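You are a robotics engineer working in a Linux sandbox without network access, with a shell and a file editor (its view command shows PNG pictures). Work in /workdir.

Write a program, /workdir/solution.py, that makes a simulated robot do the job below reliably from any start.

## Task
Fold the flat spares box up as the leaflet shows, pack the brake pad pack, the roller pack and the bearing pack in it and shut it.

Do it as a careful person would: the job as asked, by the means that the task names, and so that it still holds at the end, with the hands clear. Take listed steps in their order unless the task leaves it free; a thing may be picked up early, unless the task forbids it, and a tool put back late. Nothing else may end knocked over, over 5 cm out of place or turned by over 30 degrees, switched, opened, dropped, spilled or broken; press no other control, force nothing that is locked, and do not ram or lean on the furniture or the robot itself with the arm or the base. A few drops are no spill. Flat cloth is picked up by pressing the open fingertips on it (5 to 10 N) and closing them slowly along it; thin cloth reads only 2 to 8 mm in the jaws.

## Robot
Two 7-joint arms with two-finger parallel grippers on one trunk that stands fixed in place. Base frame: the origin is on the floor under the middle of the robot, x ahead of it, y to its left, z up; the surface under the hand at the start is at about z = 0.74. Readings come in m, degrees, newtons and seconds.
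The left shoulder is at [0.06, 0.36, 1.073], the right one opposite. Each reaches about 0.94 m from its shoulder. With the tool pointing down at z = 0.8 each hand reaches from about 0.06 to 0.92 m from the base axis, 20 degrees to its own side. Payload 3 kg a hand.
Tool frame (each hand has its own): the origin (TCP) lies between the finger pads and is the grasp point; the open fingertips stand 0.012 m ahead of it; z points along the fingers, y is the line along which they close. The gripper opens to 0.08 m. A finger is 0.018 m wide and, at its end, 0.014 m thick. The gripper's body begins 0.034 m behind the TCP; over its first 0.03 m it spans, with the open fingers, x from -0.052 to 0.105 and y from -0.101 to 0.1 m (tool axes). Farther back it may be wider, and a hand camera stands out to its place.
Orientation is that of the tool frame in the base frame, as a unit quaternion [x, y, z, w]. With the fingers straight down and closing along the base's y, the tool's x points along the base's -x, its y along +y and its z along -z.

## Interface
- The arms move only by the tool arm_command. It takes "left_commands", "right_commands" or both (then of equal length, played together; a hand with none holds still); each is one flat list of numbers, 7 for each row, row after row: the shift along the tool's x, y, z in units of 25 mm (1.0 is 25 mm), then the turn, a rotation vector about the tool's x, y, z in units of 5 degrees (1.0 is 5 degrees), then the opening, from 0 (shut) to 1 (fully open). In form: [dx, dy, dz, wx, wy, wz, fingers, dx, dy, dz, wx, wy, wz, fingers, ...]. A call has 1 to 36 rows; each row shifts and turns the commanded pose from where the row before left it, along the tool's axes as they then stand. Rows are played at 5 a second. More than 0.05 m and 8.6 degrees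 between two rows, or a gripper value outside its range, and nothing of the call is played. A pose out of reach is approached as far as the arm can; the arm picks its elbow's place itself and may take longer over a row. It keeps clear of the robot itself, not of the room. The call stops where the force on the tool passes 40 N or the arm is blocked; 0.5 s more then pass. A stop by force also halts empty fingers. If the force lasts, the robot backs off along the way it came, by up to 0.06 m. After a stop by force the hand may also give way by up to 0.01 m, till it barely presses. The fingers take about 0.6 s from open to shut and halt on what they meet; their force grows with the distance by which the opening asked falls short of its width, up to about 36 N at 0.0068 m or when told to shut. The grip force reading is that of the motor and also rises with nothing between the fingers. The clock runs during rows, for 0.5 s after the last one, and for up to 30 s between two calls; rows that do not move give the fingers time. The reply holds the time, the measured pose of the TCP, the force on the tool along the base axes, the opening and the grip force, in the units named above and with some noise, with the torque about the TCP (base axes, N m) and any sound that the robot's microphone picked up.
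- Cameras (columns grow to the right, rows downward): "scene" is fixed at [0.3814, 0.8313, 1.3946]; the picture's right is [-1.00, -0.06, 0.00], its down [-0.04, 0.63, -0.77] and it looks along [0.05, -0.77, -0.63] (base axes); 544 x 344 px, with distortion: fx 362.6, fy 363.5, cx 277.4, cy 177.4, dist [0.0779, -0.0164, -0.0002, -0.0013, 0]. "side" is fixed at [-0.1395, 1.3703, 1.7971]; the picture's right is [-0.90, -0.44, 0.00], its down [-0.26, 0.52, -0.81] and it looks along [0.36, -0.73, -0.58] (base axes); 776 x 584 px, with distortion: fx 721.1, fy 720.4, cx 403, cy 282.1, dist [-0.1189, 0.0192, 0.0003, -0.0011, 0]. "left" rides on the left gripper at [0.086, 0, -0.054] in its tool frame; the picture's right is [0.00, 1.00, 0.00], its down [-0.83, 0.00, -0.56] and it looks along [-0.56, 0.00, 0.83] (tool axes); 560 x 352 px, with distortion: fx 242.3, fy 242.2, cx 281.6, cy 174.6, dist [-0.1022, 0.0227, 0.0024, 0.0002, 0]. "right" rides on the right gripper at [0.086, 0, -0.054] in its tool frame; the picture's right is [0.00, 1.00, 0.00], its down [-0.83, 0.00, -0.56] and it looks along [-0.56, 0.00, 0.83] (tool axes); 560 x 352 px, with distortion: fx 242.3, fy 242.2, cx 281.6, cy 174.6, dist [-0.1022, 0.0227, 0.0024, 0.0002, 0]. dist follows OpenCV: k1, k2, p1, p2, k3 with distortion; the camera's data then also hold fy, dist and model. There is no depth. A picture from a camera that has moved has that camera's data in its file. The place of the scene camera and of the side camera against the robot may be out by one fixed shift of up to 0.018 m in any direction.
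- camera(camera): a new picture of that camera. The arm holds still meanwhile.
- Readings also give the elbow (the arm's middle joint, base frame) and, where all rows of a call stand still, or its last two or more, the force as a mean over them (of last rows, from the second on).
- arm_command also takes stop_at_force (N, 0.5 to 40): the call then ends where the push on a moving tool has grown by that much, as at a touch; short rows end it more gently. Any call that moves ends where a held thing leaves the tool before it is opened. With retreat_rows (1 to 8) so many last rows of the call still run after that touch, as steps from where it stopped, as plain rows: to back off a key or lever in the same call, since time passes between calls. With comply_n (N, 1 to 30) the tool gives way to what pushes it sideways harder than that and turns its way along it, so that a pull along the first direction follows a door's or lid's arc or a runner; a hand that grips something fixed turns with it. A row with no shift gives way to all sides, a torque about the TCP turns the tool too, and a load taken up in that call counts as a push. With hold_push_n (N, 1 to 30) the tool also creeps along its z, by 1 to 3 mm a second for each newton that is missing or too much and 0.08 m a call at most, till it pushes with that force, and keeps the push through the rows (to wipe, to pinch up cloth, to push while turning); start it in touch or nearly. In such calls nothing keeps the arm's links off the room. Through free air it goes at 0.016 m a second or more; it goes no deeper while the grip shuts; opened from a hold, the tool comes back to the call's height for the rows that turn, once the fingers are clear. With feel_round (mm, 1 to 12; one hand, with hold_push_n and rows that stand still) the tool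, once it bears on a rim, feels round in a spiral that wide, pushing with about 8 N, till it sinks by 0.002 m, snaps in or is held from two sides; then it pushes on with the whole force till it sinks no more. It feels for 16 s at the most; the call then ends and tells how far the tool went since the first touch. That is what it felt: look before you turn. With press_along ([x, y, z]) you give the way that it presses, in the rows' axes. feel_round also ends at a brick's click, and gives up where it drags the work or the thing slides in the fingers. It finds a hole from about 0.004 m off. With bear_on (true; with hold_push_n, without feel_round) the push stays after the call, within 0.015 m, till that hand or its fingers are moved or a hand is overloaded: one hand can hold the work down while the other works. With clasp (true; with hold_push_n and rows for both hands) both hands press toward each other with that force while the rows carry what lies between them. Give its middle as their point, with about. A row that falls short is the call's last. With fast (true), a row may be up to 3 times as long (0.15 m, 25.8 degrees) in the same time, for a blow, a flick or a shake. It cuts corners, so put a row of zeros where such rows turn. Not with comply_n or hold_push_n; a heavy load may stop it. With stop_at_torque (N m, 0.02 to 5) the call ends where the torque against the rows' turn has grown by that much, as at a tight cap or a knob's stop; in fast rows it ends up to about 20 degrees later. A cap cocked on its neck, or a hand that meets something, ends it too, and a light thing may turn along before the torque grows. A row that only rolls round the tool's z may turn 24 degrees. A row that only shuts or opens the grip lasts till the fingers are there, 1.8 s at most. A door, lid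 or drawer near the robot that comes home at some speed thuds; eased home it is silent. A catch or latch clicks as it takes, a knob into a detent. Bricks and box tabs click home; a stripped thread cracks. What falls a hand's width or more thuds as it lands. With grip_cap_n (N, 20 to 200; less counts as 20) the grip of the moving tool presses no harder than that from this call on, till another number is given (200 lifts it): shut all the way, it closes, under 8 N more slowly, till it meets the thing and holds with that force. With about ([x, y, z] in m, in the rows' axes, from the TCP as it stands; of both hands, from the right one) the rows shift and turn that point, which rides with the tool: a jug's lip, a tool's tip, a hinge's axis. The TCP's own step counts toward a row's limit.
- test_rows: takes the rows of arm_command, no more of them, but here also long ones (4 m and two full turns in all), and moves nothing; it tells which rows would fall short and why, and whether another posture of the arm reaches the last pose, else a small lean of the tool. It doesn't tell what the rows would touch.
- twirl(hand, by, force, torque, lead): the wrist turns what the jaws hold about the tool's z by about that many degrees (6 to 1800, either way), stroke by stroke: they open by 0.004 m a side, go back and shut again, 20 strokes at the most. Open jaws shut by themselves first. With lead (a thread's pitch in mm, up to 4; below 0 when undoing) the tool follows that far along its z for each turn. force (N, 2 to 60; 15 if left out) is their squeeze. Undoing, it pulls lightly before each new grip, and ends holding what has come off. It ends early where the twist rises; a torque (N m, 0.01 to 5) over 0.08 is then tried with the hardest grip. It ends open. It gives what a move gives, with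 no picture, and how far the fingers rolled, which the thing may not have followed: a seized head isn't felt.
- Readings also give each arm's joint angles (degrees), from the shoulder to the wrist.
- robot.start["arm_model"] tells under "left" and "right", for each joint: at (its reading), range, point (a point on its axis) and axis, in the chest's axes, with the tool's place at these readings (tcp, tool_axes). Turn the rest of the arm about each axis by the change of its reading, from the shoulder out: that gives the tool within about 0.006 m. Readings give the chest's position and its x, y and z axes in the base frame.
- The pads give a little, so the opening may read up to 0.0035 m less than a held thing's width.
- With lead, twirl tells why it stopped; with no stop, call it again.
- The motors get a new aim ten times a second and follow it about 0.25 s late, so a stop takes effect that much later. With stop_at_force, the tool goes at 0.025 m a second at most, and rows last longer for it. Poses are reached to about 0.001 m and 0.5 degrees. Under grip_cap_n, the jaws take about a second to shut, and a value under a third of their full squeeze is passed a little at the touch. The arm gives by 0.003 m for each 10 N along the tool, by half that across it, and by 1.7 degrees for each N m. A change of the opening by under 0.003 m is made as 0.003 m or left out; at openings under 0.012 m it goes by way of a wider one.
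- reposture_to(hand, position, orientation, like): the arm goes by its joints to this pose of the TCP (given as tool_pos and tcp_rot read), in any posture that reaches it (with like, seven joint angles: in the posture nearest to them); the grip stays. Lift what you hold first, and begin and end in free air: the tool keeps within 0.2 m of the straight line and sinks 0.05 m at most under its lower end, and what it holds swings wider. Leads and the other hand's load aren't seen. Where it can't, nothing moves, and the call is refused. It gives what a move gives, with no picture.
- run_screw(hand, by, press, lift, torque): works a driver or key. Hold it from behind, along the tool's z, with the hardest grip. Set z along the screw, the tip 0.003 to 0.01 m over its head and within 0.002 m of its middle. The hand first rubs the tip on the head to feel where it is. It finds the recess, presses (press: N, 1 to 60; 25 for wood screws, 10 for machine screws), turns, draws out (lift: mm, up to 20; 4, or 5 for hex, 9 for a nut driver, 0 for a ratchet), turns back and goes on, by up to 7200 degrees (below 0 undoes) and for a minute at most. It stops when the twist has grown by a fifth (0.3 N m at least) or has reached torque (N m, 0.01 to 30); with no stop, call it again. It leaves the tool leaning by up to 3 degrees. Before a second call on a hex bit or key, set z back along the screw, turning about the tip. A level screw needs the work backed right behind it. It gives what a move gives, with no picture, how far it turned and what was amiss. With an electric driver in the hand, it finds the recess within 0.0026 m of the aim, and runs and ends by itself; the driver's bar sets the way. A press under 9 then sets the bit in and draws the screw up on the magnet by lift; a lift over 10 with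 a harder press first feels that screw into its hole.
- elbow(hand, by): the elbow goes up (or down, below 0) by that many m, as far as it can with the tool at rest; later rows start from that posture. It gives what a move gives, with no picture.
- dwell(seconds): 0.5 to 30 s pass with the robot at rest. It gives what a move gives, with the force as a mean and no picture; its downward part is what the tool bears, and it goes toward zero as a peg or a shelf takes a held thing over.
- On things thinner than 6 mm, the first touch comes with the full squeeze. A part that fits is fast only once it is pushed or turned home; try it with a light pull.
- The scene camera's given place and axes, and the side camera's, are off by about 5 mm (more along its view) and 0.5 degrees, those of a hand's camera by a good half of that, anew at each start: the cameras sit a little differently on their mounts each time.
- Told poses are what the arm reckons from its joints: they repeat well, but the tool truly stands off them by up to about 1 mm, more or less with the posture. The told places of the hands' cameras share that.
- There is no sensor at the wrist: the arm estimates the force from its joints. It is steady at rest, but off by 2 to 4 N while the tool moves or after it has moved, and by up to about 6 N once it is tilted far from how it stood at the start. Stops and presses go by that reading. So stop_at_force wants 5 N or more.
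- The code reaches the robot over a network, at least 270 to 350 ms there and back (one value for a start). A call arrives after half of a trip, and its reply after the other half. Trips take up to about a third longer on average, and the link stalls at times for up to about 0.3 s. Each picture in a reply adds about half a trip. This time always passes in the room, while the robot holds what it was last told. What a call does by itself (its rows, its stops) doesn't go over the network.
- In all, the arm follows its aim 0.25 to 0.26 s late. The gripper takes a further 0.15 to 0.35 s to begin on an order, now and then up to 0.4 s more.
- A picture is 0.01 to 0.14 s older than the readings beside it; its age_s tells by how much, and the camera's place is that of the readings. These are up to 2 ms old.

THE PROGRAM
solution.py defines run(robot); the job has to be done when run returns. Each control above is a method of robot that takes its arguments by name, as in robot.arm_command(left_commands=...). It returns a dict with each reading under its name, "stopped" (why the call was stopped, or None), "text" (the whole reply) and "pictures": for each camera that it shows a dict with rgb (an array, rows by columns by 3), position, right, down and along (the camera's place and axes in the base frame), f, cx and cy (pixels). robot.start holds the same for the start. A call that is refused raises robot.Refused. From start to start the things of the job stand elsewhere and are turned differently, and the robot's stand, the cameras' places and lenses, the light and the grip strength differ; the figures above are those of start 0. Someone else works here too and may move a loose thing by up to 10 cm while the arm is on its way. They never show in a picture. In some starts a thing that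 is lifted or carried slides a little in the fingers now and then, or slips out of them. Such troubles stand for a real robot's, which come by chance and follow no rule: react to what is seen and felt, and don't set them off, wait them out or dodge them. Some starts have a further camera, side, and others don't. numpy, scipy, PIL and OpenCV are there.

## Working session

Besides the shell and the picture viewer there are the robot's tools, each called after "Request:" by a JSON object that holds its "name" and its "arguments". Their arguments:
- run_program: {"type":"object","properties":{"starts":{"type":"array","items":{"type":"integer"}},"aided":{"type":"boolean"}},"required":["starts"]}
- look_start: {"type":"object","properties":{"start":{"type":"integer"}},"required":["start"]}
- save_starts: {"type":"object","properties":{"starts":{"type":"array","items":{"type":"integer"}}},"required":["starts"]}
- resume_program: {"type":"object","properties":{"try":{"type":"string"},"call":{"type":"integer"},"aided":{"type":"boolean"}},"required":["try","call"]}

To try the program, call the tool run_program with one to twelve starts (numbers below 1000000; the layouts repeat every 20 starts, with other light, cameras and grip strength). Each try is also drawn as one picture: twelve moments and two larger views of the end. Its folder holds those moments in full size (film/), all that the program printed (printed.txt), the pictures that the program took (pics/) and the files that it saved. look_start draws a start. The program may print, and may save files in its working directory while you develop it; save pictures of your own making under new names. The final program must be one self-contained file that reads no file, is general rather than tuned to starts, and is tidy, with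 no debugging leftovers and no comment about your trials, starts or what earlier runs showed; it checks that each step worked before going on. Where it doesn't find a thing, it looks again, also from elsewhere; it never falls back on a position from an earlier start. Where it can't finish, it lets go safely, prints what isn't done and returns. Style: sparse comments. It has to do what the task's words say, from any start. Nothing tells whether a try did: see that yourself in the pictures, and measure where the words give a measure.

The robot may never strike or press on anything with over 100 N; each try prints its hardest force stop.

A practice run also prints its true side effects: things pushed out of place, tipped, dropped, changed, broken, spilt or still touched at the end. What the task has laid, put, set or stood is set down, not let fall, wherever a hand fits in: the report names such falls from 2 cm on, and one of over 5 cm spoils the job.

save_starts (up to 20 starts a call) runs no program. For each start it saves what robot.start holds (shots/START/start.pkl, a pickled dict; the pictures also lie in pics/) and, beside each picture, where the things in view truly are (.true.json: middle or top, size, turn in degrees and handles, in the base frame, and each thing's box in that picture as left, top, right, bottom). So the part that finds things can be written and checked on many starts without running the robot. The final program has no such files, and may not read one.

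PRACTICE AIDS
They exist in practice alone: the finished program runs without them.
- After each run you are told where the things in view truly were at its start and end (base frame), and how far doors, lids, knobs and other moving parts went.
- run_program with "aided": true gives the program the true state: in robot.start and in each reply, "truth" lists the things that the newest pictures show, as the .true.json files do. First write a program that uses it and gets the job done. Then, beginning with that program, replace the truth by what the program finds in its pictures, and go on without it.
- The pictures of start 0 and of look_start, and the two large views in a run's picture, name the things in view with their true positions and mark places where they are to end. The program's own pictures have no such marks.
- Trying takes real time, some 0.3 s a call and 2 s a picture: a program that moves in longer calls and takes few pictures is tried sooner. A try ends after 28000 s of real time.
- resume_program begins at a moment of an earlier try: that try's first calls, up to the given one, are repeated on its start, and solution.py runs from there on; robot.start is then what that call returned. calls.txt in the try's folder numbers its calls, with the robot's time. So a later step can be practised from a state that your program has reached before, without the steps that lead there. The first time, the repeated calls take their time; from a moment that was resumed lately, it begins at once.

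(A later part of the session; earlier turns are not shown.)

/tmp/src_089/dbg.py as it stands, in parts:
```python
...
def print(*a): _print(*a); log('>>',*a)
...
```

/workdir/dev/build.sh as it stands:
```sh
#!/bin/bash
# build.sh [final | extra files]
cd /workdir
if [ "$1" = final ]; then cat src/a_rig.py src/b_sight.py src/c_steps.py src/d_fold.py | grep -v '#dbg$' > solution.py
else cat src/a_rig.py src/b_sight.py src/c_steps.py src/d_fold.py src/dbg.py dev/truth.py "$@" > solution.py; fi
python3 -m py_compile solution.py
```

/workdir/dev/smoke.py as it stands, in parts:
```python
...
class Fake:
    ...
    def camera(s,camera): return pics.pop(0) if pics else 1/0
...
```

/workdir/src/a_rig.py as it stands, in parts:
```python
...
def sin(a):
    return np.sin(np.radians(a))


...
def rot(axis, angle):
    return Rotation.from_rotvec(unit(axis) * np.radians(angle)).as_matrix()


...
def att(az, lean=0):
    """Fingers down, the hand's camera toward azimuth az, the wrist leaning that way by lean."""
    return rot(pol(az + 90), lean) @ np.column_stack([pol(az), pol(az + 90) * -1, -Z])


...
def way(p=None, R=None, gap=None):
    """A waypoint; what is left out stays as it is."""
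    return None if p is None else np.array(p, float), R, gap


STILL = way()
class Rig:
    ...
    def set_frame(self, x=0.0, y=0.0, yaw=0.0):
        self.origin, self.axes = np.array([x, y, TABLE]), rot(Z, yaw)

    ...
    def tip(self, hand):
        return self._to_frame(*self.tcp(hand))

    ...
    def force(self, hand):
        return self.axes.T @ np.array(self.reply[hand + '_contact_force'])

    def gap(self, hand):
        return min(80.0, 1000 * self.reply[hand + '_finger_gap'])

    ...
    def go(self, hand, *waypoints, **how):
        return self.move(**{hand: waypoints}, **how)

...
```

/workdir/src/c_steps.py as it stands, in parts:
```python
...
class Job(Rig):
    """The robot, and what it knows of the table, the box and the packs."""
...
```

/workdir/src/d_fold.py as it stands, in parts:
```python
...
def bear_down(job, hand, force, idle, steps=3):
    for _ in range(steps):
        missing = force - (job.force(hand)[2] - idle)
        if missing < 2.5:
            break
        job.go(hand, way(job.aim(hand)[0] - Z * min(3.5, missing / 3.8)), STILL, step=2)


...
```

```bash
cd /workdir && sed -n 228,275p runs/092_start116/calls.txt | cut -c1-220; cat src/a_rig.py
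```

```text
228 500.1 s camera
229 502.1 s arm_command
230 502.5 s camera
231 503.0 s camera
232 506.9 s arm_command
233 508.8 s arm_command
234 511.3 s arm_command
235 512.7 s arm_command
236 514.0 s arm_command
237 517.9 s arm_command
238 524.8 s arm_command
239 528.3 s arm_command
240 532.0 s arm_command
241 534.5 s arm_command
242 537.4 s arm_command
243 540.8 s arm_command
244 544.5 s arm_command
245 546.0 s arm_command
246 547.5 s arm_command
247 549.2 s arm_command
248 552.1 s arm_command
249 553.6 s arm_command
250 555.1 s arm_command
251 556.5 s arm_command
252 558.3 s arm_command
253 561.4 s arm_command
254 562.9 s arm_command
255 564.4 s arm_command
256 565.7 s arm_command
257 567.6 s arm_command
258 570.7 s arm_command
259 572.2 s arm_command
260 573.7 s arm_command
261 575.1 s arm_command
262 577.0 s arm_command
263 580.1 s arm_command
264 581.6 s arm_command
265 583.1 s arm_command
266 584.4 s arm_command
267 586.4 s arm_command
268 588.8 s arm_command
269 590.5 s arm_command
270 592.7 s arm_command
271 596.0 s arm_command
272 596.4 s camera
273 596.9 s camera
274 600.8 s arm_command
275 603.1 s arm_command
"""Folds the flat spares box, packs the three packs in it and shuts it.

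Lengths are in mm and angles in degrees. Poses are those of the fingertips in a work frame that lies on the table,
mostly the box's own: origin in the middle of its base, y toward the lid, x toward the wall farther from the robot.
"""
import re
from collections import namedtuple

import cv2
import numpy as np
from scipy.linalg import block_diag
from scipy.ndimage import gaussian_filter1d, maximum_filter1d
from scipy.spatial import ConvexHull
from scipy.spatial.transform import Rotation

X, Y, Z = np.eye(3)
HANDS = ('left', 'right')
OTHER = {'left': 'right', 'right': 'left'}
TABLE = 740.0
TIP = 12.0
CARD = 2.8


class Trouble(Exception):
    """A step went wrong and may be tried again."""


class Unfinished(Exception):
    """A step went wrong too often."""


def sin(a):
    return np.sin(np.radians(a))


def cos(a):
    return np.cos(np.radians(a))


def unit(v):
    return np.asarray(v, float) / np.linalg.norm(v)


def wrap(a, period=360):
    return (a + period / 2) % period - period / 2


def rot(axis, angle):
    return Rotation.from_rotvec(unit(axis) * np.radians(angle)).as_matrix()


def rotvec(R):
    return np.degrees(Rotation.from_matrix(R).as_rotvec())


def pol(az):
    return np.array([cos(az), sin(az), 0.0])


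def rigid(R=np.eye(3), p=(0, 0, 0)):
    T = np.eye(4)
    T[:3, :3], T[:3, 3] = R, p
    return T


def att(az, lean=0):
    """Fingers down, the hand's camera toward azimuth az, the wrist leaning that way by lean."""
    return rot(pol(az + 90), lean) @ np.column_stack([pol(az), pol(az + 90) * -1, -Z])


# ---------------------------------------------------------------- arms

SHOULDER = {'left': np.array([60, 360, 1073.0]), 'right': np.array([60, -360, 1073.0])}
LINKS = [(0, 0, 0), (0, 0, -90), (0, 316, 90), (82.5, 0, 90), (-82.5, 384, -90), (0, 0, 90), (88, 0, 90)]
JOINT_SIGN, JOINT_ZERO = np.array([1, 1, 1, -1, 1, -1, 1]), np.array([0, 0, 0, 0, 0, 180, 45])
SEEDS = [(0, 50, 50, 125, -60, 45, roll) for roll in (-45, -140, 50)]
JOINT_LO, JOINT_HI = np.array([-164, -99, -164, 6, -164, -33, -209]), np.array([164, 99, 164, 174, 164, 179, 119])


def link_frames(hand, q):
    T, frames = rigid(p=SHOULDER['right']), []
    for (a, d, twist), angle in zip(LINKS, JOINT_SIGN * np.asarray(q) + JOINT_ZERO):
        ct, st, c, s = cos(twist), sin(twist), cos(angle), sin(angle)
        T = T @ np.array([[c, -s, 0, a], [s * ct, c * ct, -st, -d * st], [s * st, c * st, ct, d * ct], [0, 0, 0, 1]])
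        frames.append(T)
    frames.append(T @ rigid(rot(Z, 135), 207 * Z))
    mirror = np.diag([1, -1 if hand == 'left' else 1, 1, 1])
    return [mirror @ f @ mirror for f in frames]


def swivel(hand, q):
    """How far the elbow is swung outward from straight up."""
    frames = link_frames(hand, q)
    wrist, elbow = unit(frames[4][:3, 3] - SHOULDER[hand]), frames[3][:3, 3] - SHOULDER[hand]
    up = unit(Z - wrist * wrist[2])
    return np.degrees(np.arctan2(elbow @ np.cross(up, wrist) * (1 if hand == 'left' else -1), elbow @ up))


def joints_for(hand, p, R, elbow, seeds):
    """Joint angles for a pose of the TCP, as far from their limits as can be found from these seeds."""
    def miss(q):
        T = link_frames(hand, q)[-1]
        return np.r_[(p - T[:3, 3]) / 5, rotvec(R @ T[:3, :3].T), 0.3 * wrap(elbow - swivel(hand, q))]

    found = []
    for q in np.array(seeds, float):
        for _ in range(30):
            e = miss(q)
            if np.abs(e).max() < 0.05:
                break
            J = np.column_stack([(e - miss(q + 0.01 * d)) / 0.01 for d in np.eye(7)])
            dq = np.linalg.solve(J.T @ J + 1e-4 * np.eye(7), J.T @ e)
            q = np.clip(q + dq * min(1, 20 / np.abs(dq).max()), JOINT_LO, JOINT_HI)
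        found.append((min((q - JOINT_LO).min(), (JOINT_HI - q).min()) - 20 * np.abs(e).max(), tuple(q)))
    return list(max(found)[1])


def way(p=None, R=None, gap=None):
    """A waypoint; what is left out stays as it is."""
    return None if p is None else np.array(p, float), R, gap


STILL = way()


class Rig:
    def __init__(self, robot):
        self.robot, self.reply, self.heard, self.pressing = robot, robot.start, '', set()
        self.origin, self.axes = TABLE * Z, np.eye(3)
        self.target = {h: self.tcp(h) for h in HANDS}
        self.opening = {h: self.gap(h) for h in HANDS}

    def set_frame(self, x=0.0, y=0.0, yaw=0.0):
        self.origin, self.axes = np.array([x, y, TABLE]), rot(Z, yaw)

    def tcp(self, hand):
        return (1000 * np.array(self.reply[hand + '_tool_pos']),
                Rotation.from_quat(self.reply[hand + '_tcp_rot']).as_matrix())

    def _to_frame(self, p, R):
        return self.axes.T @ (p + TIP * R[:, 2] - self.origin), self.axes.T @ R

    def _to_tcp(self, p, R):
        R = self.axes @ R
        return self.origin + self.axes @ p - TIP * R[:, 2], R

    def tip(self, hand):
        return self._to_frame(*self.tcp(hand))

    def aim(self, hand):
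        return self._to_frame(*self.target[hand])

    def lag(self, hand):
        return self.tip(hand)[0] - self.aim(hand)[0]

    def force(self, hand):
        return self.axes.T @ np.array(self.reply[hand + '_contact_force'])

    def gap(self, hand):
        return min(80.0, 1000 * self.reply[hand + '_finger_gap'])

    def _rows(self, hand, waypoints, step, turn):
        (p0, R0), gap, rows = self.aim(hand), self.opening[hand], []
        for p, R, g in waypoints:
            p, R, gap = p0 if p is None else p, R0 if R is None else R, gap if g is None else g
            w = rotvec(R0.T @ R)
            n = int(np.ceil(max(1, np.linalg.norm(p - p0) / step, np.linalg.norm(w) / turn) - 1e-6))
            rows += [(p0 + (p - p0) * k / n, R0 @ Rotation.from_rotvec(np.radians(w) * k / n).as_matrix(), gap)
                     for k in range(1, n + 1)]
            p0, R0 = p, R
        return rows

    def move(self, step=35, turn=8, options=None, restarts=4, **paths):
        """Plays the waypoints of one hand or both. True if stop_at_force ended the move."""
        plan = {hand: self._rows(hand, path, step, turn) for hand, path in paths.items()}
        total = max(map(len, plan.values()))
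        for done in range(0, total, 36):
            commands = {}
            for hand, rows in plan.items():
                numbers = []
                for k in range(done, min(done + 36, total)):
                    p, R, self.opening[hand] = rows[min(k, len(rows) - 1)]
                    (p0, R0), (p, R) = self.target[hand], self._to_tcp(p, R)
                    numbers += [*R0.T @ (p - p0) / 25, *rotvec(R0.T @ R) / 5, np.clip(self.opening[hand] / 80, 0, 1)]
                    self.target[hand] = p, R
                commands[hand + '_commands'] = [float(v) for v in numbers]
            self.reply = self.robot.arm_command(**commands, **(options or {}))
            self.heard += str(self.reply.get('heard', ''))
            why = self.reply['stopped'] or next((key for key in self.reply if 'out of reach' in key), None)
            if why:
                break
        else:
            return False
        holding = {hand: [way(*self.aim(hand))] for hand in self.pressing - plan.keys()}
        self.target = {hand: self.tcp(hand) for hand in HANDS}
        if holding and restarts:
            self.move(4, turn, None, restarts - 1, **holding)
        if 'as was asked' in why:
            return True
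        # Card that shifts in the jaws stops a move without anything being amiss.
        if not restarts or 'held thing left' not in why:
            raise Trouble(why)
        log('  restart', why[:60]) #dbg
        done += max(0, int(re.search(r'row (\d+)', why)[1]) - 2)
        rest = {hand: rows[done:] or rows[-1:] for hand, rows in plan.items()}
        return self.move(step, turn, options, restarts - 1, **rest)

    def go(self, hand, *waypoints, **how):
        return self.move(**{hand: waypoints}, **how)

    def settle(self):
        """Takes up the small, lasting offset between where the free hands were sent and where they stand."""
        for hand in set(HANDS) - self.pressing:
            self.target[hand] = 0.3 * self.target[hand][0] + 0.7 * self.tcp(hand)[0], self.target[hand][1]

    def wait(self, seconds):
        self.reply = self.robot.dwell(seconds=seconds)

    def posture(self, hand, p, R, elbow, seeds=SEEDS):
        """Goes to a pose in free air. True if it found a way to arrive with the elbow swung outward by elbow."""
        at, axes = self._to_tcp(np.array(p, float), R)
        try:
            self.reply = self.robot.reposture_to(
                hand=hand, position=[float(v) for v in at / 1000],
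                orientation=[float(v) for v in Rotation.from_matrix(axes).as_quat()],
                like=[float(v) for v in joints_for(hand, at, axes, elbow, seeds)])
        except self.robot.Refused:
            log('POSTURE REFUSED', hand, p, elbow) #dbg
            self.go(hand, way(p, R))
            return False
        self.target[hand] = self.tcp(hand)
        if self.reply['stopped']:
            self.target = {h: self.tcp(h) for h in HANDS}
            raise Trouble(self.reply['stopped'])
        return True
```

```bash
cd /workdir && cat src/c_steps.py; cat dev/truth.py | head -60
```

```text
# ---------------------------------------------------------------- looking and trying again

OVERHEAD = att(180, -30)
ELBOW = {'left': 60, 'right': 38}
LAID = {'back wall': 0, 'base': (4, 60)}
STANDING = {'base': 0, 'back wall': (0, 60)}


class Job(Rig):
    """The robot, and what it knows of the table, the box and the packs."""

    def __init__(self, robot):
        super().__init__(robot)
        self.mounts, self.table, self.box, self.packs = Mounts(), None, None, {}
        self.bench, self.load, self.watched = None, None, set()

    def views(self, hands=HANDS, pictures=None):
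        tools = {h: (rigid(self.tcp(h)[1], self.tcp(h)[0] - TABLE * Z), self.gap(h)) for h in HANDS}
        return [View((pictures or self.robot.camera(camera=h)['pictures'])[h], h, tools, self.mounts[h]) for h in hands]

    def look(self, *guesses, hands=HANDS):
        """Finds the box anew and works in its frame; each guess names the folds that may have changed."""
        views = self.views(hands)
        self.settle()

        def best(reach, *boxes):
            return max((fit(box, views, self.mounts, guess, reach) for box in boxes if box for guess in guesses or [{}]),
                       key=lambda found: 2 * found.matched - found.in_sight)

        box = best(10, self.box)
        if not box.sure():
            log('UNSURE', box.state, box.matched, box.in_sight, box.doubt[:4]) #dbg
            box = best(26, self.box, find_box(views, box, 30))
        if not box.sure():
            log('LOST', box.state, box.matched, box.in_sight, box.doubt[:4]) #dbg
            raise Trouble('the box is not seen where it should be')
        self.box = box
        self.set_frame(*box.place())
        self.watch(views)
        return views

    def watch(self, views):
        """Notices a pack that someone has put where the box is being folded."""
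        for name in sorted(self.watched):
            pack = find_pack(name, views, self.table.top & (self.bench.from_work < 60), 0, self.box.bodies())
            if pack and np.linalg.norm(pack.at - self.packs[name].at) > 20:
                self.packs[name] = pack
                self.watched.remove(name)
                raise Trouble(f'the {name} has been moved close to the box')

    def calibrate(self, views):
        """The flat blank shows how the hands' cameras sit on their mounts."""
        self.mounts = self.box.refine(views, self.mounts, np.r_[10, 10, 0.3, 3, np.full(len(NAMES), 0.3)])
        self.set_frame(*self.box.place())

    def is_at(self, place, within=15):
        return np.linalg.norm((self.box.place() - place) * [1, 1, 3]) < within

    def rise(self, z, hands=HANDS):
        low = {h: self.tip(h)[0] for h in hands if self.aim(h)[0][2] < z - 1}
        self.pressing -= set(low)
        if low:
            self.move(**{h: [way(p), way(p + 12 * Z), way([*p[:2], z])] for h, p in low.items()})

    def ready(self, **poses):
        """Brings the hands to these poses in free air and swings the elbows out, away from awkward postures."""
        self.move(**{hand: [pose] for hand, pose in poses.items()})
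        for hand in poses:
            for _ in range(5):
                joints = self.reply[hand + '_joint angles']
                now = swivel(hand, joints)
                if abs(ELBOW[hand] - now) < 14:
                    break
                if not self.posture(hand, *self.aim(hand), np.clip(ELBOW[hand], now - 22, now + 22), [joints]):
                    break

    def back_off(self):
        """Lets go of the box and lifts both hands."""
        for hand in sorted(HANDS, key=lambda h: h in self.pressing):
            try:
                if 4 < self.gap(hand) < 75 and hand not in self.pressing and not (self.load and hand == 'right'):
                    self.go(hand, way(gap=np.clip(self.gap(hand) + 24, 46, 80)), *[STILL] * 4)
                self.rise(170, [hand])
            except Trouble as trouble:
                print(f'The {hand} hand does not come free: {trouble}')

    def insist(self, what, step, *args, tries=10):
        """Repeats a step till it finds its work done."""
        for _ in range(tries):
            try:
                if step(self, *args):
                    return
                print(f'Not done yet: {what}.')
            except Trouble as trouble:
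                print(f'Not done yet: {what} ({trouble}).')
            self.back_off()
        raise Unfinished(what)


def survey(job):
    """Finds the blank, the table and the packs."""
    views = job.views(pictures=job.robot.start['pictures'])
    job.set_frame()
    for x, y in ((480, 0), (400, 100), (540, -100)):
        job.ready(left=way([x, y + 250, 290], OVERHEAD, 80), right=way([x, y - 220, 290], OVERHEAD, 80))
        views += job.views()
        job.box = find_box(views, Box(450, 150, 0), 60)
        if job.box:
            break
    else:
        return False
    job.set_frame(*job.box.place())
    job.ready(left=way([20, 150, 220], att(90)), right=way([0, -150, 220], att(-90)))
    views += job.look()
    job.calibrate(views)
    job.table = Table(views, job.box)
    job.bench = Bench(job.table)
    for name in PACKS:
        job.packs[name] = find_pack(name, views, job.table.top) or search_pack(job, name)
    return True


class Bench:
    """Where the box is worked on: flat, laid on its lid, and standing; between the table's edge and the leaflet."""

    def __init__(self, table):
        def flat(x):
            return np.array([x, np.interp(x, [400, 450], [25, 50]), np.interp(x, [400, 450, 530], [8, 15, 22])])

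        def cramped(x):
            camera = flat(x) * [1, 1, 0] + rot(Z, flat(x)[2]) @ [209, 15, 0]
            return (max(0, table.near + 160 - x) ** 2 + 1.2 * max(0, 18 - table.from_leaflet[cells(camera)]) ** 2
                    + 0.01 * (x - 450) ** 2)

        self.table, self.flat = table, flat(min(range(396, 560, 2), key=cramped))
        self.laid = np.array([max(self.flat[0], 412) + 221.5 * sin(25), 185 - 221.5 * cos(25), 25])
        self.standing = np.array([max(480, table.near + 170), 10, 8])
        trays = [Box(*place).outlines()[0] for place in (self.laid, self.standing)]
        self.from_work = distance(footprint(Box(*self.flat).outlines() + trays))

    def route(self, box):
        """The places by which the flat blank gets to its own without touching the leaflet."""
        way_there, places = self.flat - box.place(), []
        for share in np.linspace(0, 1, int((np.hypot(*way_there[:2]) + 3.5 * abs(way_there[2])) / 8) + 2):
            place = box.place() + share * way_there
            spare = self.table.from_leaflet[cells(np.vstack(box.copy(place).outlines()))].min()
            places.append(place - X * np.clip(12 - spare, 0, 4 * len(places)))
        return places

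    def apart(self, box):
        """How far each place on the table is from where the box and the fingers have to go."""
        passing = [outline for place in self.route(box) for outline in box.copy(place).outlines()]
        return np.minimum(distance(footprint(passing)) - 12, self.from_work - 40)


# ---------------------------------------------------------------- moving packs

GRIP, CARRY = 11, 78
Load = namedtuple('Load', 'pack width az lean')


def reach_over(job, p, R, gap=None):
    """Moves the right hand across the table, round the leaflet's end."""
    here, p = job.aim('right')[0], np.array(p, float)
    beyond = max(here, p, key=lambda q: q[0])
    via = [way([560, beyond[1], max(here[2], p[2])], R, gap)] * bool(min(here[0], p[0]) < 560 < beyond[0])
    job.go('right', *via, way(p, R, gap), step=30)
    if p[2] > 100:
        job.ready(right=STILL)


def see_pack(job, name, expected=None):
    """The pack, by its outline; its colour alone will do where it is expected."""
    views, tray = job.views(['right']), footprint(job.box.outlines()[:1])
    if expected and all(np.linalg.norm(spot - expected.at) > 25 for spot, _ in sightings(views[0], name, expected.at[2])):
        expected = None
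    return (find_pack(name, views, job.table.top & ~tray, 0, job.box.bodies())
            or find_pack(name, views, tray, CARD, job.box.bodies()) or expected)


def search_pack(job, name):
    job.set_frame()
    job.rise(130, ['right'])
    for p, R in (([470, -200, 290], OVERHEAD), ([480, -60, 250], att(-90)), ([420, -330, 290], OVERHEAD),
                 ([560, -250, 290], att(180)), ([400, -250, 250], att(-20))):
        reach_over(job, p, R)
        pack = see_pack(job, name)
        if pack:
            return pack
    raise Trouble(f'the {name} is nowhere in sight')


def grip_for(job, pack):
    """Azimuth, lean and width of the grip that keeps clearest of the other things and is within the arm's reach."""
    things = distance(footprint([p.corners() for p in job.packs.values() if p.name != pack.name] + job.box.outlines()[:1]))
    options = []
    for quarter in range(4):
        az, width = wrap(pack.yaw + 90 * quarter + 90) - 90, pack.size[1 - quarter % 2]
        for lean in (0, -12, 12, -20, 20):
            R = att(az, lean)
            fingers = pack.at + block((-9, 9), (-width / 2 - 22, width / 2 + 22), (0,)) @ R.T
            hand = pack.at + np.vstack([block((-31, 31), (-102, 102), (-47,)), block((-52, 110), (-20, 20), (-52,))]) @ R.T
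            wrist = np.linalg.norm((pack.at - 219 * R[:, 2] - SHOULDER['right'])[:2])
            spare = np.array([2 * things[cells(fingers)].min() - 16, wrist - 298, 100 - abs(az + 100), 55 - width,
                              (job.table.from_leaflet[cells(hand)] + 0.5 * hand[:, 2]).min() - 20])
            options.append((np.minimum(spare, 0).sum() - 0.5 * abs(lean) - 0.01 * abs(az + 110), az, lean, width))
    return max(options)[1:]


def take_pack(job, name):
    """Comes down on the pack in stages, looking each time, since it may have been moved."""
    job.set_frame()
    job.rise(CARRY, ['right'])
    stages = [130, 55]
    for _ in range(7):
        pack = job.packs[name]
        az, lean, width = grip_for(job, pack)
        reach_over(job, [*pack.at[:2], stages[0]], att(az, lean), min(80, width + 22))
        seen = job.packs[name] = see_pack(job, name) or search_pack(job, name)
        log('  pack', name, seen.at, seen.yaw, seen.size, '%.2f' % seen.score, az, lean) #dbg
        if np.linalg.norm(seen.at - pack.at) > 12 or job.aim('right')[0][2] > 140:
            job.rise(130, ['right'])
            stages = [130, 55]
        elif len(stages) == 1:
            break
        else:
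            stages.pop(0)
    else:
        raise Trouble(f'the {name} does not keep its place')
    az, (x, y, z) = az + wrap(seen.yaw - az, 90), seen.at - seen.size * Z / 2
    job.go('right', way([x, y, z + seen.size[2] + 10], att(az, lean)))
    if job.go('right', way([x, y, z + GRIP]), step=5, options=dict(stop_at_force=14)):
        raise Trouble(f'a finger met something beside the {name}')
    job.go('right', way(gap=0), STILL, options=dict(grip_cap_n=30))
    job.load = Load(seen, width, az, lean)
    check_load(job)
    job.go('right', way([x, y, z + 25]), way([x, y, CARRY]), step=15)
    check_load(job)


def check_load(job):
    pack, width, *_ = job.load
    log('  load', job.gap('right'), job.force('right')) #dbg
    if not width - 6 < job.gap('right') < width + 3:
        job.load = None
        job.go('right', way(gap=min(80, width + 22)), STILL, STILL)
        job.rise(130, ['right'])
        job.packs[pack.name] = see_pack(job, pack.name) or search_pack(job, pack.name)
        raise Trouble(f'the {pack.name} is not in the fingers')


def put_pack(job, x, y, az, floor=0):
    """Sets the held pack down at this place of the table and finds it there."""
    pack, width, _, lean = job.load
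    job.set_frame()
    job.rise(CARRY, ['right'])
    reach_over(job, [x, y, CARRY], att(az, lean))
    check_load(job)
    gently = dict(stop_at_force=14)
    if not job.go('right', way([x, y, floor + GRIP + 9]), step=5, options=gently):
        job.go('right', way([x, y, floor + GRIP - 0.7]), STILL, step=1.5, options=gently)
    log('  put', job.tip('right')[0], job.force('right')) #dbg
    if job.tip('right')[0][2] > floor + GRIP + 30:
        raise Trouble(f'the {pack.name} came down on a wall')
    job.load = None
    job.go('right', way(gap=width + 7), STILL, STILL, way([x, y, 130]))
    expected = Pack(pack.name, [x, y, floor + pack.size[2] / 2], az, pack.size)
    job.packs[pack.name] = see_pack(job, pack.name, expected) or search_pack(job, pack.name)


def put_aside(job):
    pack, table = job.load.pack, job.table
    others = distance(footprint([p.corners() for p in job.packs.values() if p.name != pack.name]))
    reach = np.linalg.norm((GRID - SHOULDER['right'])[..., :2], axis=2)
    spare = np.min([job.bench.apart(job.box) - 48, others - 62, table.from_edge - 45, table.from_leaflet - 110,
                    reach - 335, (reach - 335) / 5, 680 - reach, -100 - GRID[..., 1], np.full(reach.shape, 15)], axis=0)
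    score = spare - 0.04 * np.linalg.norm(GRID - pack.at, axis=2)
    put_pack(job, *GRID[np.unravel_index(score.argmax(), score.shape)][:2], np.clip(job.load.az, -160, -90))


def in_the_way(job, name):
    return job.bench.apart(job.box)[cells(job.packs[name].corners())].min() < 0


def clear_away(job, name):
    if in_the_way(job, name) and not job.load:
        job.set_frame()
        job.rise(130)
        job.go('left', way([420, 300, 260], att(90)))
        take_pack(job, name)
    if job.load:
        put_aside(job)
    job.set_frame(*job.box.place())
    return not in_the_way(job, name)


# Where each pack goes in the tray, and the hand's azimuth.
SLOTS = {'brake pad pack': (27, -24, -90), 'roller pack': (-41, -16, -180), 'bearing pack': (0, 48, -90)}


def is_packed(job, name):
    corners = (job.packs[name].corners() - job.box.state[:3]) @ rot(Z, job.box.state[3])
    return (np.abs(corners - [0, 3, 0]).max(0) < [94, 86, 54]).all()


def pack_in(job, name):
    if job.load:
        put_aside(job)
    if is_packed(job, name):
        return True
    take_pack(job, name)
    if job.load.lean:
        put_aside(job)
        take_pack(job, name)
    (x, y, yaw), (u, v, az) = job.box.place(), SLOTS[name]
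    put_pack(job, *(np.array([x, y, 0]) + rot(Z, yaw) @ [u, v, 0])[:2], yaw + az, CARD)
    return is_packed(job, name)
TN={'right side':'far side','left side':'near side','right back ear':'far back ear','left back ear':'near back ear','right front ear':'far front ear','left front ear':'near front ear','right lid wing':'far wing','left lid wing':'near wing','lid flap':'flap'}
TPIV={'far side':(91.5,0),'near side':(-91.5,0),'front wall':(0,-86.5),'wall top':(0,-139.8),'inner wall':(0,-146.5),'back wall':(0,86.5),'lid':(0,139.5),'flap':(0,303.5),'far wing':(87.5,221.5),'near wing':(-87.5,221.5),
      'far back ear':(118.5,83.5),'near back ear':(-118.5,83.5),'far front ear':(118.5,-83.5),'near front ear':(-118.5,-83.5)}
def true_box(T,now):
    """precise state from the rounded truth: T all known, now = fresh entries"""
    from scipy.optimize import least_squares
    b=T['flat spares box']; B=Box(b['centre'][0]*1000,b['centre'][1]*1000,b['yaw'])
    for n,t in T.items():
        if 'now' in t: B[TN.get(n,n)]=t['now']
    bw=B['back wall']; obs=[(NAMES.index(TN.get(n,n)),np.array([*TPIV[TN.get(n,n)],1.4,1]),np.array(t['pivot'])*1000-TABLE*Z) for n,t in now.items() if 'pivot' in t]
    if 'flat spares box' in now: obs.append((0,np.array([0,0,1.4,1]),np.array(b['centre'])*1000-TABLE*Z))
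    def res(p):
        B.state[[0,1,3]]=p[:3]; B['base']=p[3]; B['back wall']=bw-p[3]; F=B.frames()
        return np.r_[np.concatenate([(F[i]@q)[:3]-o for i,q,o in obs]+[[]]),p[2]-b['yaw'],p[3]-b['tilt'],(p[:2]-p0[:2])*1e-3]
    p0=np.r_[B.place(),b['tilt']]; r=least_squares(res,p0); B.res=res(r.x)
    return B
```

```bash
cd /workdir && cp solution.py dev/final_next.py && cat > /tmp/body.py <<'EOF'


def run(robot):
    r = robot.start
    print({k: r[k] for k in r if k.startswith('right') and 'joint' not in k}, r.get('heard'))
    for cam in ('right', 'scene', 'left'):
        r = robot.camera(camera=cam)
        T = r['truth']
        T = T if isinstance(T, dict) else {t['name']: t for t in T}
        for n, t in T.items():
            if 'now' in t or 'box' in n:
                print(cam, n, {k: t[k] for k in t if k in ('now', 'pivot', 'centre', 'yaw', 'tilt')})
EOF
dev/build.sh /tmp/body.py
```

```text
(no output)
```

Request:
{"name": "resume_program", "arguments": {"try": "092_start116", "call": 251, "aided": true}}

```text
start 116: the program ran to its end; ended at 558 s after 3 calls; force stops 0; side effects: spares box inner is still touched; spares box lid is still touched; spares box roll is still touched; picture: runs/094_start116/film.png
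truly, at the start (base frame, m): flat spares box middle [0.562, 0.112, 0.741], turned -7.0 degrees; brake pad pack middle [0.419, -0.108, 0.75], turned -50.0 degrees; flat spares box inside top [0.562, 0.113, 0.743], turned -7.0 degrees; roller pack middle [0.365, -0.242, 0.75], turned -104.0 degrees; bearing pack middle [0.594, -0.128, 0.749], turned 16.0 degrees; flat spares box left side middle [0.444, 0.126, 0.741], turned to 0.0 degrees (shut 90.0, open 0.0); flat spares box back wall middle [0.576, 0.224, 0.741], turned to -0.0 degrees (shut 90.0, open 0.0); flat spares box left back ear middle [0.459, 0.238, 0.741], turned to 0.0 degrees (shut 90.0, open 0.0); flat spares box front wall middle [0.547, -0.001, 0.741], turned to -0.0 degrees (shut 90.0, open 0.0); flat spares box right side middle [0.679, 0.097, 0.741], turned to 0.0 degrees (shut 90.0, open 0.0); flat spares box left front ear middle [0.43, 0.015, 0.741], turned to -0.0 degrees (shut 90.0, open 0.0); flat spares box wall top middle [0.544, -0.03, 0.741], turned to -0.0 degrees (shut 90.0, open 0.0); flat spares box right back ear middle [0.693, 0.208, 0.741], turned to 0.0 degrees (shut 90.0, open 0.0); flat spares box lid middle [0.589, 0.331, 0.741], turned to 0.0 degrees (shut 90.0, open 0.0); flat spares box left lid wing middle [0.483, 0.348, 0.741], turned to 0.0 degrees (shut 90.0, open 0.0); flat spares box inner wall middle [0.54, -0.06, 0.741], turned to -0.0 degrees (shut 90.0, open 0.0)
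truly, at the end (base frame, m): flat spares box middle [0.483, 0.055, 0.741], turned 13.0 degrees; brake pad pack middle [0.464, -0.269, 0.75], turned -89.0 degrees; flat spares box inside top [0.483, 0.057, 0.743], turned 13.0 degrees; bearing pack middle [0.62, -0.225, 0.749], turned 0.0 degrees; flat spares box front wall middle [0.503, -0.03, 0.768], turned to 89.9 degrees (shut 90.0, open 0.0); flat spares box inner wall middle [0.501, -0.023, 0.771], turned to 108.9 degrees (shut 90.0, open 0.0); flat spares box wall top middle [0.502, -0.026, 0.796], turned to 69.6 degrees (shut 90.0, open 0.0); flat spares box back wall middle [0.458, 0.165, 0.741], turned to -0.1 degrees (shut 90.0, open 0.0); flat spares box lid middle [0.434, 0.271, 0.741], turned to 0.1 degrees (shut 90.0, open 0.0); flat spares box right front ear middle [0.562, -0.013, 0.768], turned to 89.6 degrees (shut 90.0, open 0.0); flat spares box left front ear middle [0.441, -0.04, 0.768], turned to 89.6 degrees (shut 90.0, open 0.0); flat spares box right back ear middle [0.525, 0.148, 0.768], turned to 92.8 degrees (shut 90.0, open 0.0); flat spares box left back ear middle [0.404, 0.122, 0.768], turned to 90.5 degrees (shut 90.0, open 0.0); flat spares box right lid wing middle [0.538, 0.298, 0.742], turned to 0.3 degrees (shut 90.0, open 0.0); flat spares box right side middle [0.572, 0.075, 0.768], turned to 90.1 degrees (shut 90.0, open 0.0); flat spares box left side middle [0.394, 0.034, 0.768], turned to 90.1 degrees (shut 90.0, open 0.0)
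truly, parts that move: flat spares box left side turns from 90 (shut) to 0 (open) degrees: 0 at the start, 0 to 157.7 on the way, 90.1 at the end; flat spares box back wall turns from 90 (shut) to 0 (open) degrees: -0 at the start, -0.3 to 6.7 on the way, -0.1 at the end; flat spares box left back ear turns from 90 (shut) to 0 (open) degrees: 0 at the start, -68.1 to 159.9 on the way, 90.5 at the end; flat spares box front wall turns from 90 (shut) to 0 (open) degrees: -0 at the start, -0.1 to 90.9 on the way, 89.9 at the end; flat spares box right side turns from 90 (shut) to 0 (open) degrees: 0 at the start, 0 to 156.4 on the way, 90.1 at the end; flat spares box left front ear turns from 90 (shut) to 0 (open) degrees: -0 at the start, -68.1 to 140.1 on the way, 89.6 at the end; flat spares box wall top turns from 90 (shut) to 0 (open) degrees: -0 at the start, -1 to 96.1 on the way, 69.6 at the end; flat spares box right back ear turns from 90 (shut) to 0 (open) degrees: 0 at the start, -61.6 to 157.3 on the way, 92.8 at the end
, 'now': 69.6}
scene flat spares box back wall {'centre': [0.458, 0.165, 0.741], 'pivot': [0.464, 0.139, 0.741], 'now': -0.1}
scene flat spares box lid {'centre': [0.434, 0.271, 0.741], 'pivot': [0.452, 0.191, 0.741], 'now': 0.1}
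scene flat spares box right front ear {'centre': [0.562, -0.013, 0.768], 'pivot': [0.591, -0.006, 0.769], 'now': 89.6}
scene flat spares box left front ear {'centre': [0.441, -0.04, 0.768], 'pivot': [0.413, -0.047, 0.769], 'now': 89.6}
scene flat spares box right back ear {'centre': [0.525, 0.148, 0.768], 'pivot': [0.554, 0.156, 0.769], 'now': 92.8}
scene flat spares box left back ear {'centre': [0.404, 0.122, 0.768], 'pivot': [0.375, 0.116, 0.769], 'now': 90.5}
scene flat spares box right lid wing {'centre': [0.538, 0.298, 0.742], 'pivot': [0.518, 0.29, 0.741], 'now': 0.3}
scene flat spares box right side {'centre': [0.572, 0.075, 0.768], 'pivot': [0.572, 0.075, 0.741], 'now': 90.1}
scene flat spares box left side {'centre': [0.394, 0.034, 0.768], 'pivot': [0.394, 0.034, 0.741], 'now': 90.1}
left flat spares box {'centre': [0.483, 0.055, 0.741], 'yaw': 13.0, 'tilt': 0}
left flat spares box inside {'yaw': 13.0}
left flat spares box front wall {'centre': [0.502, -0.03, 0.768], 'pivot': [0.502, -0.03, 0.741], 'now': 89.9}
left flat spares box inner wall {'centre': [0.501, -0.023, 0.771], 'pivot': [0.501, -0.023, 0.797], 'now': 108.9}
left flat spares box wall top {'centre': [0.502, -0.026, 0.796], 'pivot': [0.503, -0.03, 0.794], 'now': 69.6}
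left flat spares box back wall {'centre': [0.458, 0.165, 0.741], 'pivot': [0.464, 0.139, 0.741], 'now': -0.1}
left flat spares box lid {'centre': [0.434, 0.271, 0.741], 'pivot': [0.452, 0.191, 0.741], 'now': 0.1}
left flat spares box right front ear {'centre': [0.562, -0.013, 0.768], 'pivot': [0.591, -0.006, 0.769], 'now': 89.6}
left flat spares box left front ear {'centre': [0.441, -0.04, 0.768], 'pivot': [0.413, -0.047, 0.769], 'now': 89.6}
left flat spares box right back ear {'centre': [0.525, 0.148, 0.768], 'pivot': [0.554, 0.156, 0.769], 'now': 92.8}
left flat spares box left back ear {'centre': [0.404, 0.122, 0.768], 'pivot': [0.375, 0.116, 0.769], 'now': 90.5}
left flat spares box right lid wing {'centre': [0.538, 0.298, 0.742], 'pivot': [0.518, 0.29, 0.741], 'now': 0.3}
left flat spares box right side {'centre': [0.572, 0.075, 0.768], 'pivot': [0.572, 0.075, 0.741], 'now': 90.1}
left flat spares box left side {'centre': [0.394, 0.034, 0.768], 'pivot': [0.394, 0.034, 0.741], 'now': 90.1}
```

```bash
cd /workdir && head -3 runs/094_start116/printed.txt | cut -c1-900; ls runs/094_start116 runs/094_start116/pics; cat > /tmp/body.py <<'EOF'


def run(robot):
    job = Job(robot)
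    job.set_frame(483, 55, 13)

    def state(tag):
        T = robot.camera(camera='left')['truth']
        T = T if isinstance(T, dict) else {t['name']: t for t in T}
        a = [T['flat spares box ' + n]['now'] if 'flat spares box ' + n in T else T[n]['now'] for n in ('front wall', 'wall top', 'inner wall')]
        w, t, i = a[0] - 90, a[0] - 90 + a[1], a[0] - 90 + a[1] + a[2]
        y = 53.3 * sin(w) + 6.7 * sin(t) + 53 * sin(i) - 6.7
        print(tag, a, 'tab y %.2f' % y, 'tip', job.tip('right')[0].round(1), 'gap %.1f' % job.gap('right'), 'grip', job.reply['right_grip_force'], job.force('right').round(0), job.heard)
    state('start')
    R = rot(X, -8) @ att(-180)
    job.pressing.add('left')
    y0 = job.tip('right')[0][1]
    for dy, tilt in ((0, -8), (-1, -8), (-2, -8), (0, -12), (-1, -12), (-2, -12)):
        R = rot(X, tilt) @ att(-180)
        job.go('right', way([0, y0 + dy, 14], R), STILL, step=4)
        state('up')
        idle = job.force('right')[2]
        job.go('right', way([0, y0 + dy, 4]), STILL, step=1.4, turn=4)
        state('down')
        bear_down(job, 'right', 32, idle, 5)
        state('pressed %s %s' % (dy, tilt))
        if 'click' in job.heard: break
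EOF
dev/build.sh /tmp/body.py
```

```text
{'right_tool_pos': [0.502, -0.0261, 0.7638], 'right_tcp_rot': [-0.113, 0.991, -0.064, 0.013], 'right_contact_force': [-8.8, -2.2, 30.5], 'right_torque': [0.16, -0.28, 0.13], 'right_finger_gap': 0.0132, 'right_grip_force': 1.0, 'right_elbow': [0.3151, -0.2991, 1.268]} None
right flat spares box {'centre': [0.483, 0.055, 0.741], 'yaw': 13.0, 'tilt': 0}
right flat spares box inside {'yaw': 13.0}
runs/094_start116:
calls.txt
film
film.png
pics
printed.txt
solution.py
trace.txt

runs/094_start116/pics:
298_right.json
298_right.png
299_scene.json
299_scene.png
300_left.json
300_left.png
```

Request:
{"name": "resume_program", "arguments": {"try": "092_start116", "call": 251, "aided": true}}

```text
start 116: the program crashed; ended at 562 s after 5 calls; force stops 1, the hardest at 44 N; side effects: spares box front is still touched; spares box inner is still touched; spares box lid is still touched; spares box roll is still touched; picture: runs/095_start116/film.png
truly, at the start (base frame, m): flat spares box middle [0.562, 0.112, 0.741], turned -7.0 degrees; brake pad pack middle [0.419, -0.108, 0.75], turned -50.0 degrees; flat spares box inside top [0.562, 0.113, 0.743], turned -7.0 degrees; roller pack middle [0.365, -0.242, 0.75], turned -104.0 degrees; bearing pack middle [0.594, -0.128, 0.749], turned 16.0 degrees; flat spares box left side middle [0.444, 0.126, 0.741], turned to 0.0 degrees (shut 90.0, open 0.0); flat spares box back wall middle [0.576, 0.224, 0.741], turned to -0.0 degrees (shut 90.0, open 0.0); flat spares box left back ear middle [0.459, 0.238, 0.741], turned to 0.0 degrees (shut 90.0, open 0.0); flat spares box front wall middle [0.547, -0.001, 0.741], turned to -0.0 degrees (shut 90.0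, open 0.0); flat spares box right side middle [0.679, 0.097, 0.741], turned to 0.0 degrees (shut 90.0, open 0.0); flat spares box left front ear middle [0.43, 0.015, 0.741], turned to -0.0 degrees (shut 90.0, open 0.0); flat spares box wall top middle [0.544, -0.03, 0.741], turned to -0.0 degrees (shut 90.0, open 0.0); flat spares box right back ear middle [0.693, 0.208, 0.741], turned to 0.0 degrees (shut 90.0, open 0.0); flat spares box lid middle [0.589, 0.331, 0.741], turned to 0.0 degrees (shut 90.0, open 0.0); flat spares box left lid wing middle [0.483, 0.348, 0.741], turned to 0.0 degrees (shut 90.0, open 0.0); flat spares box inner wall middle [0.54, -0.06, 0.741], turned to -0.0 degrees (shut 90.0, open 0.0)
truly, at the end (base frame, m): flat spares box middle [0.484, 0.054, 0.741], turned 13.0 degrees; brake pad pack middle [0.464, -0.269, 0.75], turned -89.0 degrees; flat spares box inside top [0.484, 0.056, 0.743], turned 13.0 degrees; roller pack middle [0.365, -0.242, 0.75], turned -104.0 degrees; bearing pack middle [0.62, -0.225, 0.749], turned 0.0 degrees; flat spares box front wall middle [0.504, -0.03, 0.768], turned to 89.9 degrees (shut 90.0, open 0.0); flat spares box inner wall middle [0.502, -0.023, 0.771], turned to 109.0 degrees (shut 90.0, open 0.0); flat spares box wall top middle [0.503, -0.027, 0.796], turned to 69.5 degrees (shut 90.0, open 0.0); flat spares box lid middle [0.434, 0.27, 0.741], turned to 0.0 degrees (shut 90.0, open 0.0); flat spares box back wall middle [0.459, 0.165, 0.741], turned to -0.0 degrees (shut 90.0, open 0.0); flat spares box left front ear middle [0.443, -0.041, 0.768], turned to 89.6 degrees (shut 90.0, open 0.0); flat spares box right back ear middle [0.526, 0.148, 0.768], turned to 92.8 degrees (shut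 90.0, open 0.0); flat spares box left back ear middle [0.405, 0.121, 0.768], turned to 90.5 degrees (shut 90.0, open 0.0); flat spares box right lid wing middle [0.538, 0.298, 0.742], turned to 0.3 degrees (shut 90.0, open 0.0); flat spares box right side middle [0.573, 0.075, 0.768], turned to 90.1 degrees (shut 90.0, open 0.0); flat spares box left side middle [0.395, 0.034, 0.768], turned to 90.1 degrees (shut 90.0, open 0.0)
truly, parts that move: flat spares box left side turns from 90 (shut) to 0 (open) degrees: 0 at the start, 0 to 90.1 on the way, 90.1 at the end; flat spares box back wall turns from 90 (shut) to 0 (open) degrees: -0 at the start, -0.1 to -0 on the way, -0 at the end; flat spares box left back ear turns from 90 (shut) to 0 (open) degrees: 0 at the start, 0 to 90.5 on the way, 90.5 at the end; flat spares box front wall turns from 90 (shut) to 0 (open) degrees: -0 at the start, -0 to 89.9 on the way, 89.9 at the end; flat spares box right side turns from 90 (shut) to 0 (open) degrees: 0 at the start, 0 to 90.1 on the way, 90.1 at the end; flat spares box left front ear turns from 90 (shut) to 0 (open) degrees: -0 at the start, -0 to 89.6 on the way, 89.6 at the end; flat spares box wall top turns from 90 (shut) to 0 (open) degrees: -0 at the start, -0 to 69.6 on the way, 69.5 at the end; flat spares box right back ear turns from 90 (shut) to 0 (open) degrees: 0 at the start, 0 to 92.8 on the way, 92.8 at the end
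start [89.9, 69.6, 108.9] tab y 0.96 tip [  0.4 -84.9  11.9] gap 13.2 grip 1.0 [-9. -0. 30.] 
up [89.9, 69.5, 109.0] tab y 0.96 tip [  0.4 -84.9  11.9] gap 13.5 grip 1.4 [-7.  0. 26.] 
Traceback (most recent call last):
  File "solution.py", line 1643, in run
    job.go('right', way([0, y0 + dy, 4]), STILL, step=1.4, turn=4)
    ~~~~~~^^^^^^^^^^^^^^^^^^^^^^^^^^^^^^^^^^^^^^^^^^^^^^^^^^^^^^^^
  File "solution.py", line 209, in go
    return self.move(**{hand: waypoints}, **how)
           ~~~~~~~~~^^^^^^^^^^^^^^^^^^^^^^^^^^^^
  File "solution.py", line 202, in move
    raise Trouble(why)
<run_path>.Trouble: stopped in row 6 (right hand): the force on the tool passed its limit at 44 N (the readings are from after the stop); the commanded pose is now the measured one
```

```bash
cd /workdir && cat > /tmp/body.py <<'EOF'


def run(robot):
    job = Job(robot)
    job.set_frame(483, 55, 13)

    def state(tag):
        T = robot.camera(camera='left')['truth']
        T = T if isinstance(T, dict) else {t['name']: t for t in T}
        a = [T['flat spares box ' + n]['now'] if 'flat spares box ' + n in T else T[n]['now'] for n in ('front wall', 'wall top', 'inner wall')]
        w, t, i = a[0] - 90, a[0] - 90 + a[1], a[0] - 90 + a[1] + a[2]
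        y = 53.3 * sin(w) + 6.7 * sin(t) + 53 * sin(i) - 6.7
        print(tag, a, 'tab y %.2f' % y, 'tip', job.tip('right')[0].round(1), 'gap %.1f' % job.gap('right'), 'grip', job.reply['right_grip_force'], job.force('right').round(0), job.heard, T['flat spares box']['centre'][:2])
    state('start')
    R = rot(X, -8) @ att(-180)
    job.pressing.add('left')
    y0 = job.tip('right')[0][1]
    job.opening['right'] = 13
    for dy, tilt in ((-0.8, -8), (-1.8, -8), (-2.8, -8), (-3.8, -8), (0, -12), (-1, -12), (-2, -12)):
        R = rot(X, tilt) @ att(-180)
        job.go('right', way([0, y0 + dy, 14], R), STILL, step=4)
        state('up')
        idle = job.force('right')[2]
        job.go('right', way([0, y0 + dy, 4]), STILL, step=1.4, turn=4)
        state('down')
        bear_down(job, 'right', 30, idle, 5)
        state('pressed %s %s' % (dy, tilt))
        if 'click' in job.heard: break
        job.go('right', way([0, y0 + dy, 14]), step=4)
EOF
dev/build.sh /tmp/body.py
```

```text
(no output)
```

Request:
{"name": "resume_program", "arguments": {"try": "092_start116", "call": 252, "aided": true}}

```text
start 116: the program ran to its end; ended at 578 s after 16 calls; force stops 0; side effects: spares box lid is still touched; spares box roll is still touched; picture: runs/096_start116/film.png
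truly, at the start (base frame, m): flat spares box middle [0.562, 0.112, 0.741], turned -7.0 degrees; brake pad pack middle [0.419, -0.108, 0.75], turned -50.0 degrees; flat spares box inside top [0.562, 0.113, 0.743], turned -7.0 degrees; roller pack middle [0.365, -0.242, 0.75], turned -104.0 degrees; bearing pack middle [0.594, -0.128, 0.749], turned 16.0 degrees; flat spares box left side middle [0.444, 0.126, 0.741], turned to 0.0 degrees (shut 90.0, open 0.0); flat spares box back wall middle [0.576, 0.224, 0.741], turned to -0.0 degrees (shut 90.0, open 0.0); flat spares box left back ear middle [0.459, 0.238, 0.741], turned to 0.0 degrees (shut 90.0, open 0.0); flat spares box front wall middle [0.547, -0.001, 0.741], turned to -0.0 degrees (shut 90.0, open 0.0); flat spares box right side middle [0.679, 0.097, 0.741], turned to 0.0 degrees (shut 90.0, open 0.0); flat spares box left front ear middle [0.43, 0.015, 0.741], turned to -0.0 degrees (shut 90.0, open 0.0); flat spares box wall top middle [0.544, -0.03, 0.741], turned to -0.0 degrees (shut 90.0, open 0.0); flat spares box right back ear middle [0.693, 0.208, 0.741], turned to 0.0 degrees (shut 90.0, open 0.0); flat spares box lid middle [0.589, 0.331, 0.741], turned to 0.0 degrees (shut 90.0, open 0.0); flat spares box left lid wing middle [0.483, 0.348, 0.741], turned to 0.0 degrees (shut 90.0, open 0.0); flat spares box inner wall middle [0.54, -0.06, 0.741], turned to -0.0 degrees (shut 90.0, open 0.0)
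truly, at the end (base frame, m): flat spares box middle [0.483, 0.054, 0.742], turned 13.0 degrees; brake pad pack middle [0.464, -0.269, 0.75], turned -89.0 degrees; flat spares box inside top [0.483, 0.056, 0.743], turned 13.0 degrees; roller pack middle [0.365, -0.242, 0.75], turned -104.0 degrees; bearing pack middle [0.62, -0.225, 0.749], turned 0.0 degrees; flat spares box inner wall middle [0.501, -0.024, 0.768], turned to 85.5 degrees (shut 90.0, open 0.0); flat spares box front wall middle [0.502, -0.03, 0.768], turned to 89.6 degrees (shut 90.0, open 0.0); flat spares box wall top middle [0.502, -0.027, 0.794], turned to 94.9 degrees (shut 90.0, open 0.0); flat spares box back wall middle [0.458, 0.165, 0.742], turned to -0.6 degrees (shut 90.0, open 0.0); flat spares box lid middle [0.434, 0.27, 0.741], turned to 0.5 degrees (shut 90.0, open 0.0); flat spares box left front ear middle [0.441, -0.041, 0.768], turned to 89.6 degrees (shut 90.0, open 0.0); flat spares box right back ear middle [0.525, 0.148, 0.768], turned to 92.8 degrees (shut 90.0, open 0.0); flat spares box left back ear middle [0.404, 0.121, 0.768], turned to 90.5 degrees (shut 90.0, open 0.0); flat spares box right lid wing middle [0.538, 0.297, 0.742], turned to 0.3 degrees (shut 90.0, open 0.0); flat spares box left lid wing middle [0.328, 0.249, 0.742], turned to 0.3 degrees (shut 90.0, open 0.0); flat spares box right side middle [0.572, 0.075, 0.768], turned to 90.1 degrees (shut 90.0, open 0.0)
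truly, parts that move: flat spares box left side turns from 90 (shut) to 0 (open) degrees: 0 at the start, 0 to 90.1 on the way, 90.1 at the end; flat spares box back wall turns from 90 (shut) to 0 (open) degrees: -0 at the start, -0.6 to -0 on the way, -0.6 at the end; flat spares box left back ear turns from 90 (shut) to 0 (open) degrees: 0 at the start, 0 to 90.5 on the way, 90.5 at the end; flat spares box front wall turns from 90 (shut) to 0 (open) degrees: -0 at the start, -0 to 89.9 on the way, 89.6 at the end; flat spares box right side turns from 90 (shut) to 0 (open) degrees: 0 at the start, 0 to 90.1 on the way, 90.1 at the end; flat spares box left front ear turns from 90 (shut) to 0 (open) degrees: -0 at the start, -0 to 89.6 on the way, 89.6 at the end; flat spares box wall top turns from 90 (shut) to 0 (open) degrees: -0 at the start, -0 to 94.9 on the way, 94.9 at the end; flat spares box right back ear turns from 90 (shut) to 0 (open) degrees: 0 at the start, 0 to 92.8 on the way, 92.8 at the end
start [89.9, 69.4, 109.1] tab y 0.95 tip [ -0.1 -85.   16. ] gap 13.5 grip 2.3 [ 1.  8. -1.]  [0.483, 0.055]
up [89.9, 69.4, 109.1] tab y 0.95 tip [ -0.1 -85.3  14.2] gap 13.8 grip 3.6 [ 0.  9. -1.]  [0.483, 0.055]
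down [89.9, 69.5, 109.2] tab y 0.77 tip [  0.  -85.   11.8] gap 13.5 grip 2.8 [-6.  4. 18.]  [0.483, 0.055]
pressed -0.8 -8 [89.9, 69.5, 109.2] tab y 0.77 tip [  0.2 -85.   11.7] gap 13.5 grip 2.0 [-7.  3. 27.]  [0.483, 0.055]
up [89.9, 69.3, 109.4] tab y 0.77 tip [ -0.3 -85.7  14.5] gap 13.8 grip 3.4 [-0.  9. -2.]  [0.483, 0.054]
down [89.7, 83.2, 97.2] tab y -0.42 tip [  0.2 -86.1  10.5] gap 13.2 grip 0.9 [-7.  2. 14.] click, click [0.483, 0.054]
pressed -1.8 -8 [89.6, 94.9, 85.5] tab y -0.39 tip [  0.5 -85.9   9.3] gap 13.0 grip 0.1 [-10.   2.  26.] click, click [0.483, 0.054]
```

```bash
cd /workdir && for f in runs/0[6-9]*/trace.txt; do s=$(grep -h '  tabs ' $f | sed -E 's/.*tabs ([0-9.]+).*/\1 &/' | awk '{printf "%s%s ", $1, ($0 ~ /click/ ? "*" : "")}'); [ -n "$s" ] && echo "$(basename $(dirname $f)): $s"; done | tail -70
```

```text
072_start0: 8.1* 
072_start11: 8.5 
072_start12: 8.3 8.7* 
073_start11: 1.2* 
074_start0: 1.2* 
074_start11: 1.2 2.2 0.4 3.0 1.2 1.2 2.2 0.4* 
074_start12: 1.2* 
074_start18: 1.2 2.2* 
074_start2: 1.2* 
081_start0: 1.2* 
081_start11: 1.2* 
081_start12: 1.2 2.2* 
081_start13: 1.2 2.2* 
081_start14: 1.2* 
081_start15: 1.2 2.2* 
081_start17: 1.2* 
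084_start19: 1.2* 
086_start19: 1.2 2.2* 
087_start21: 1.2* 
087_start22: 1.2* 
087_start23: 1.2* 
087_start24: 1.2* 
087_start25: 1.2 2.2* 
087_start26: 1.2 2.2* 
087_start27: 1.2* 
087_start28: 1.2* 
087_start29: 1.2* 
087_start30: 1.2* 
091_start24: 1.2 2.2* 
093_start110: 1.2* 
093_start116: 1.2* 
```

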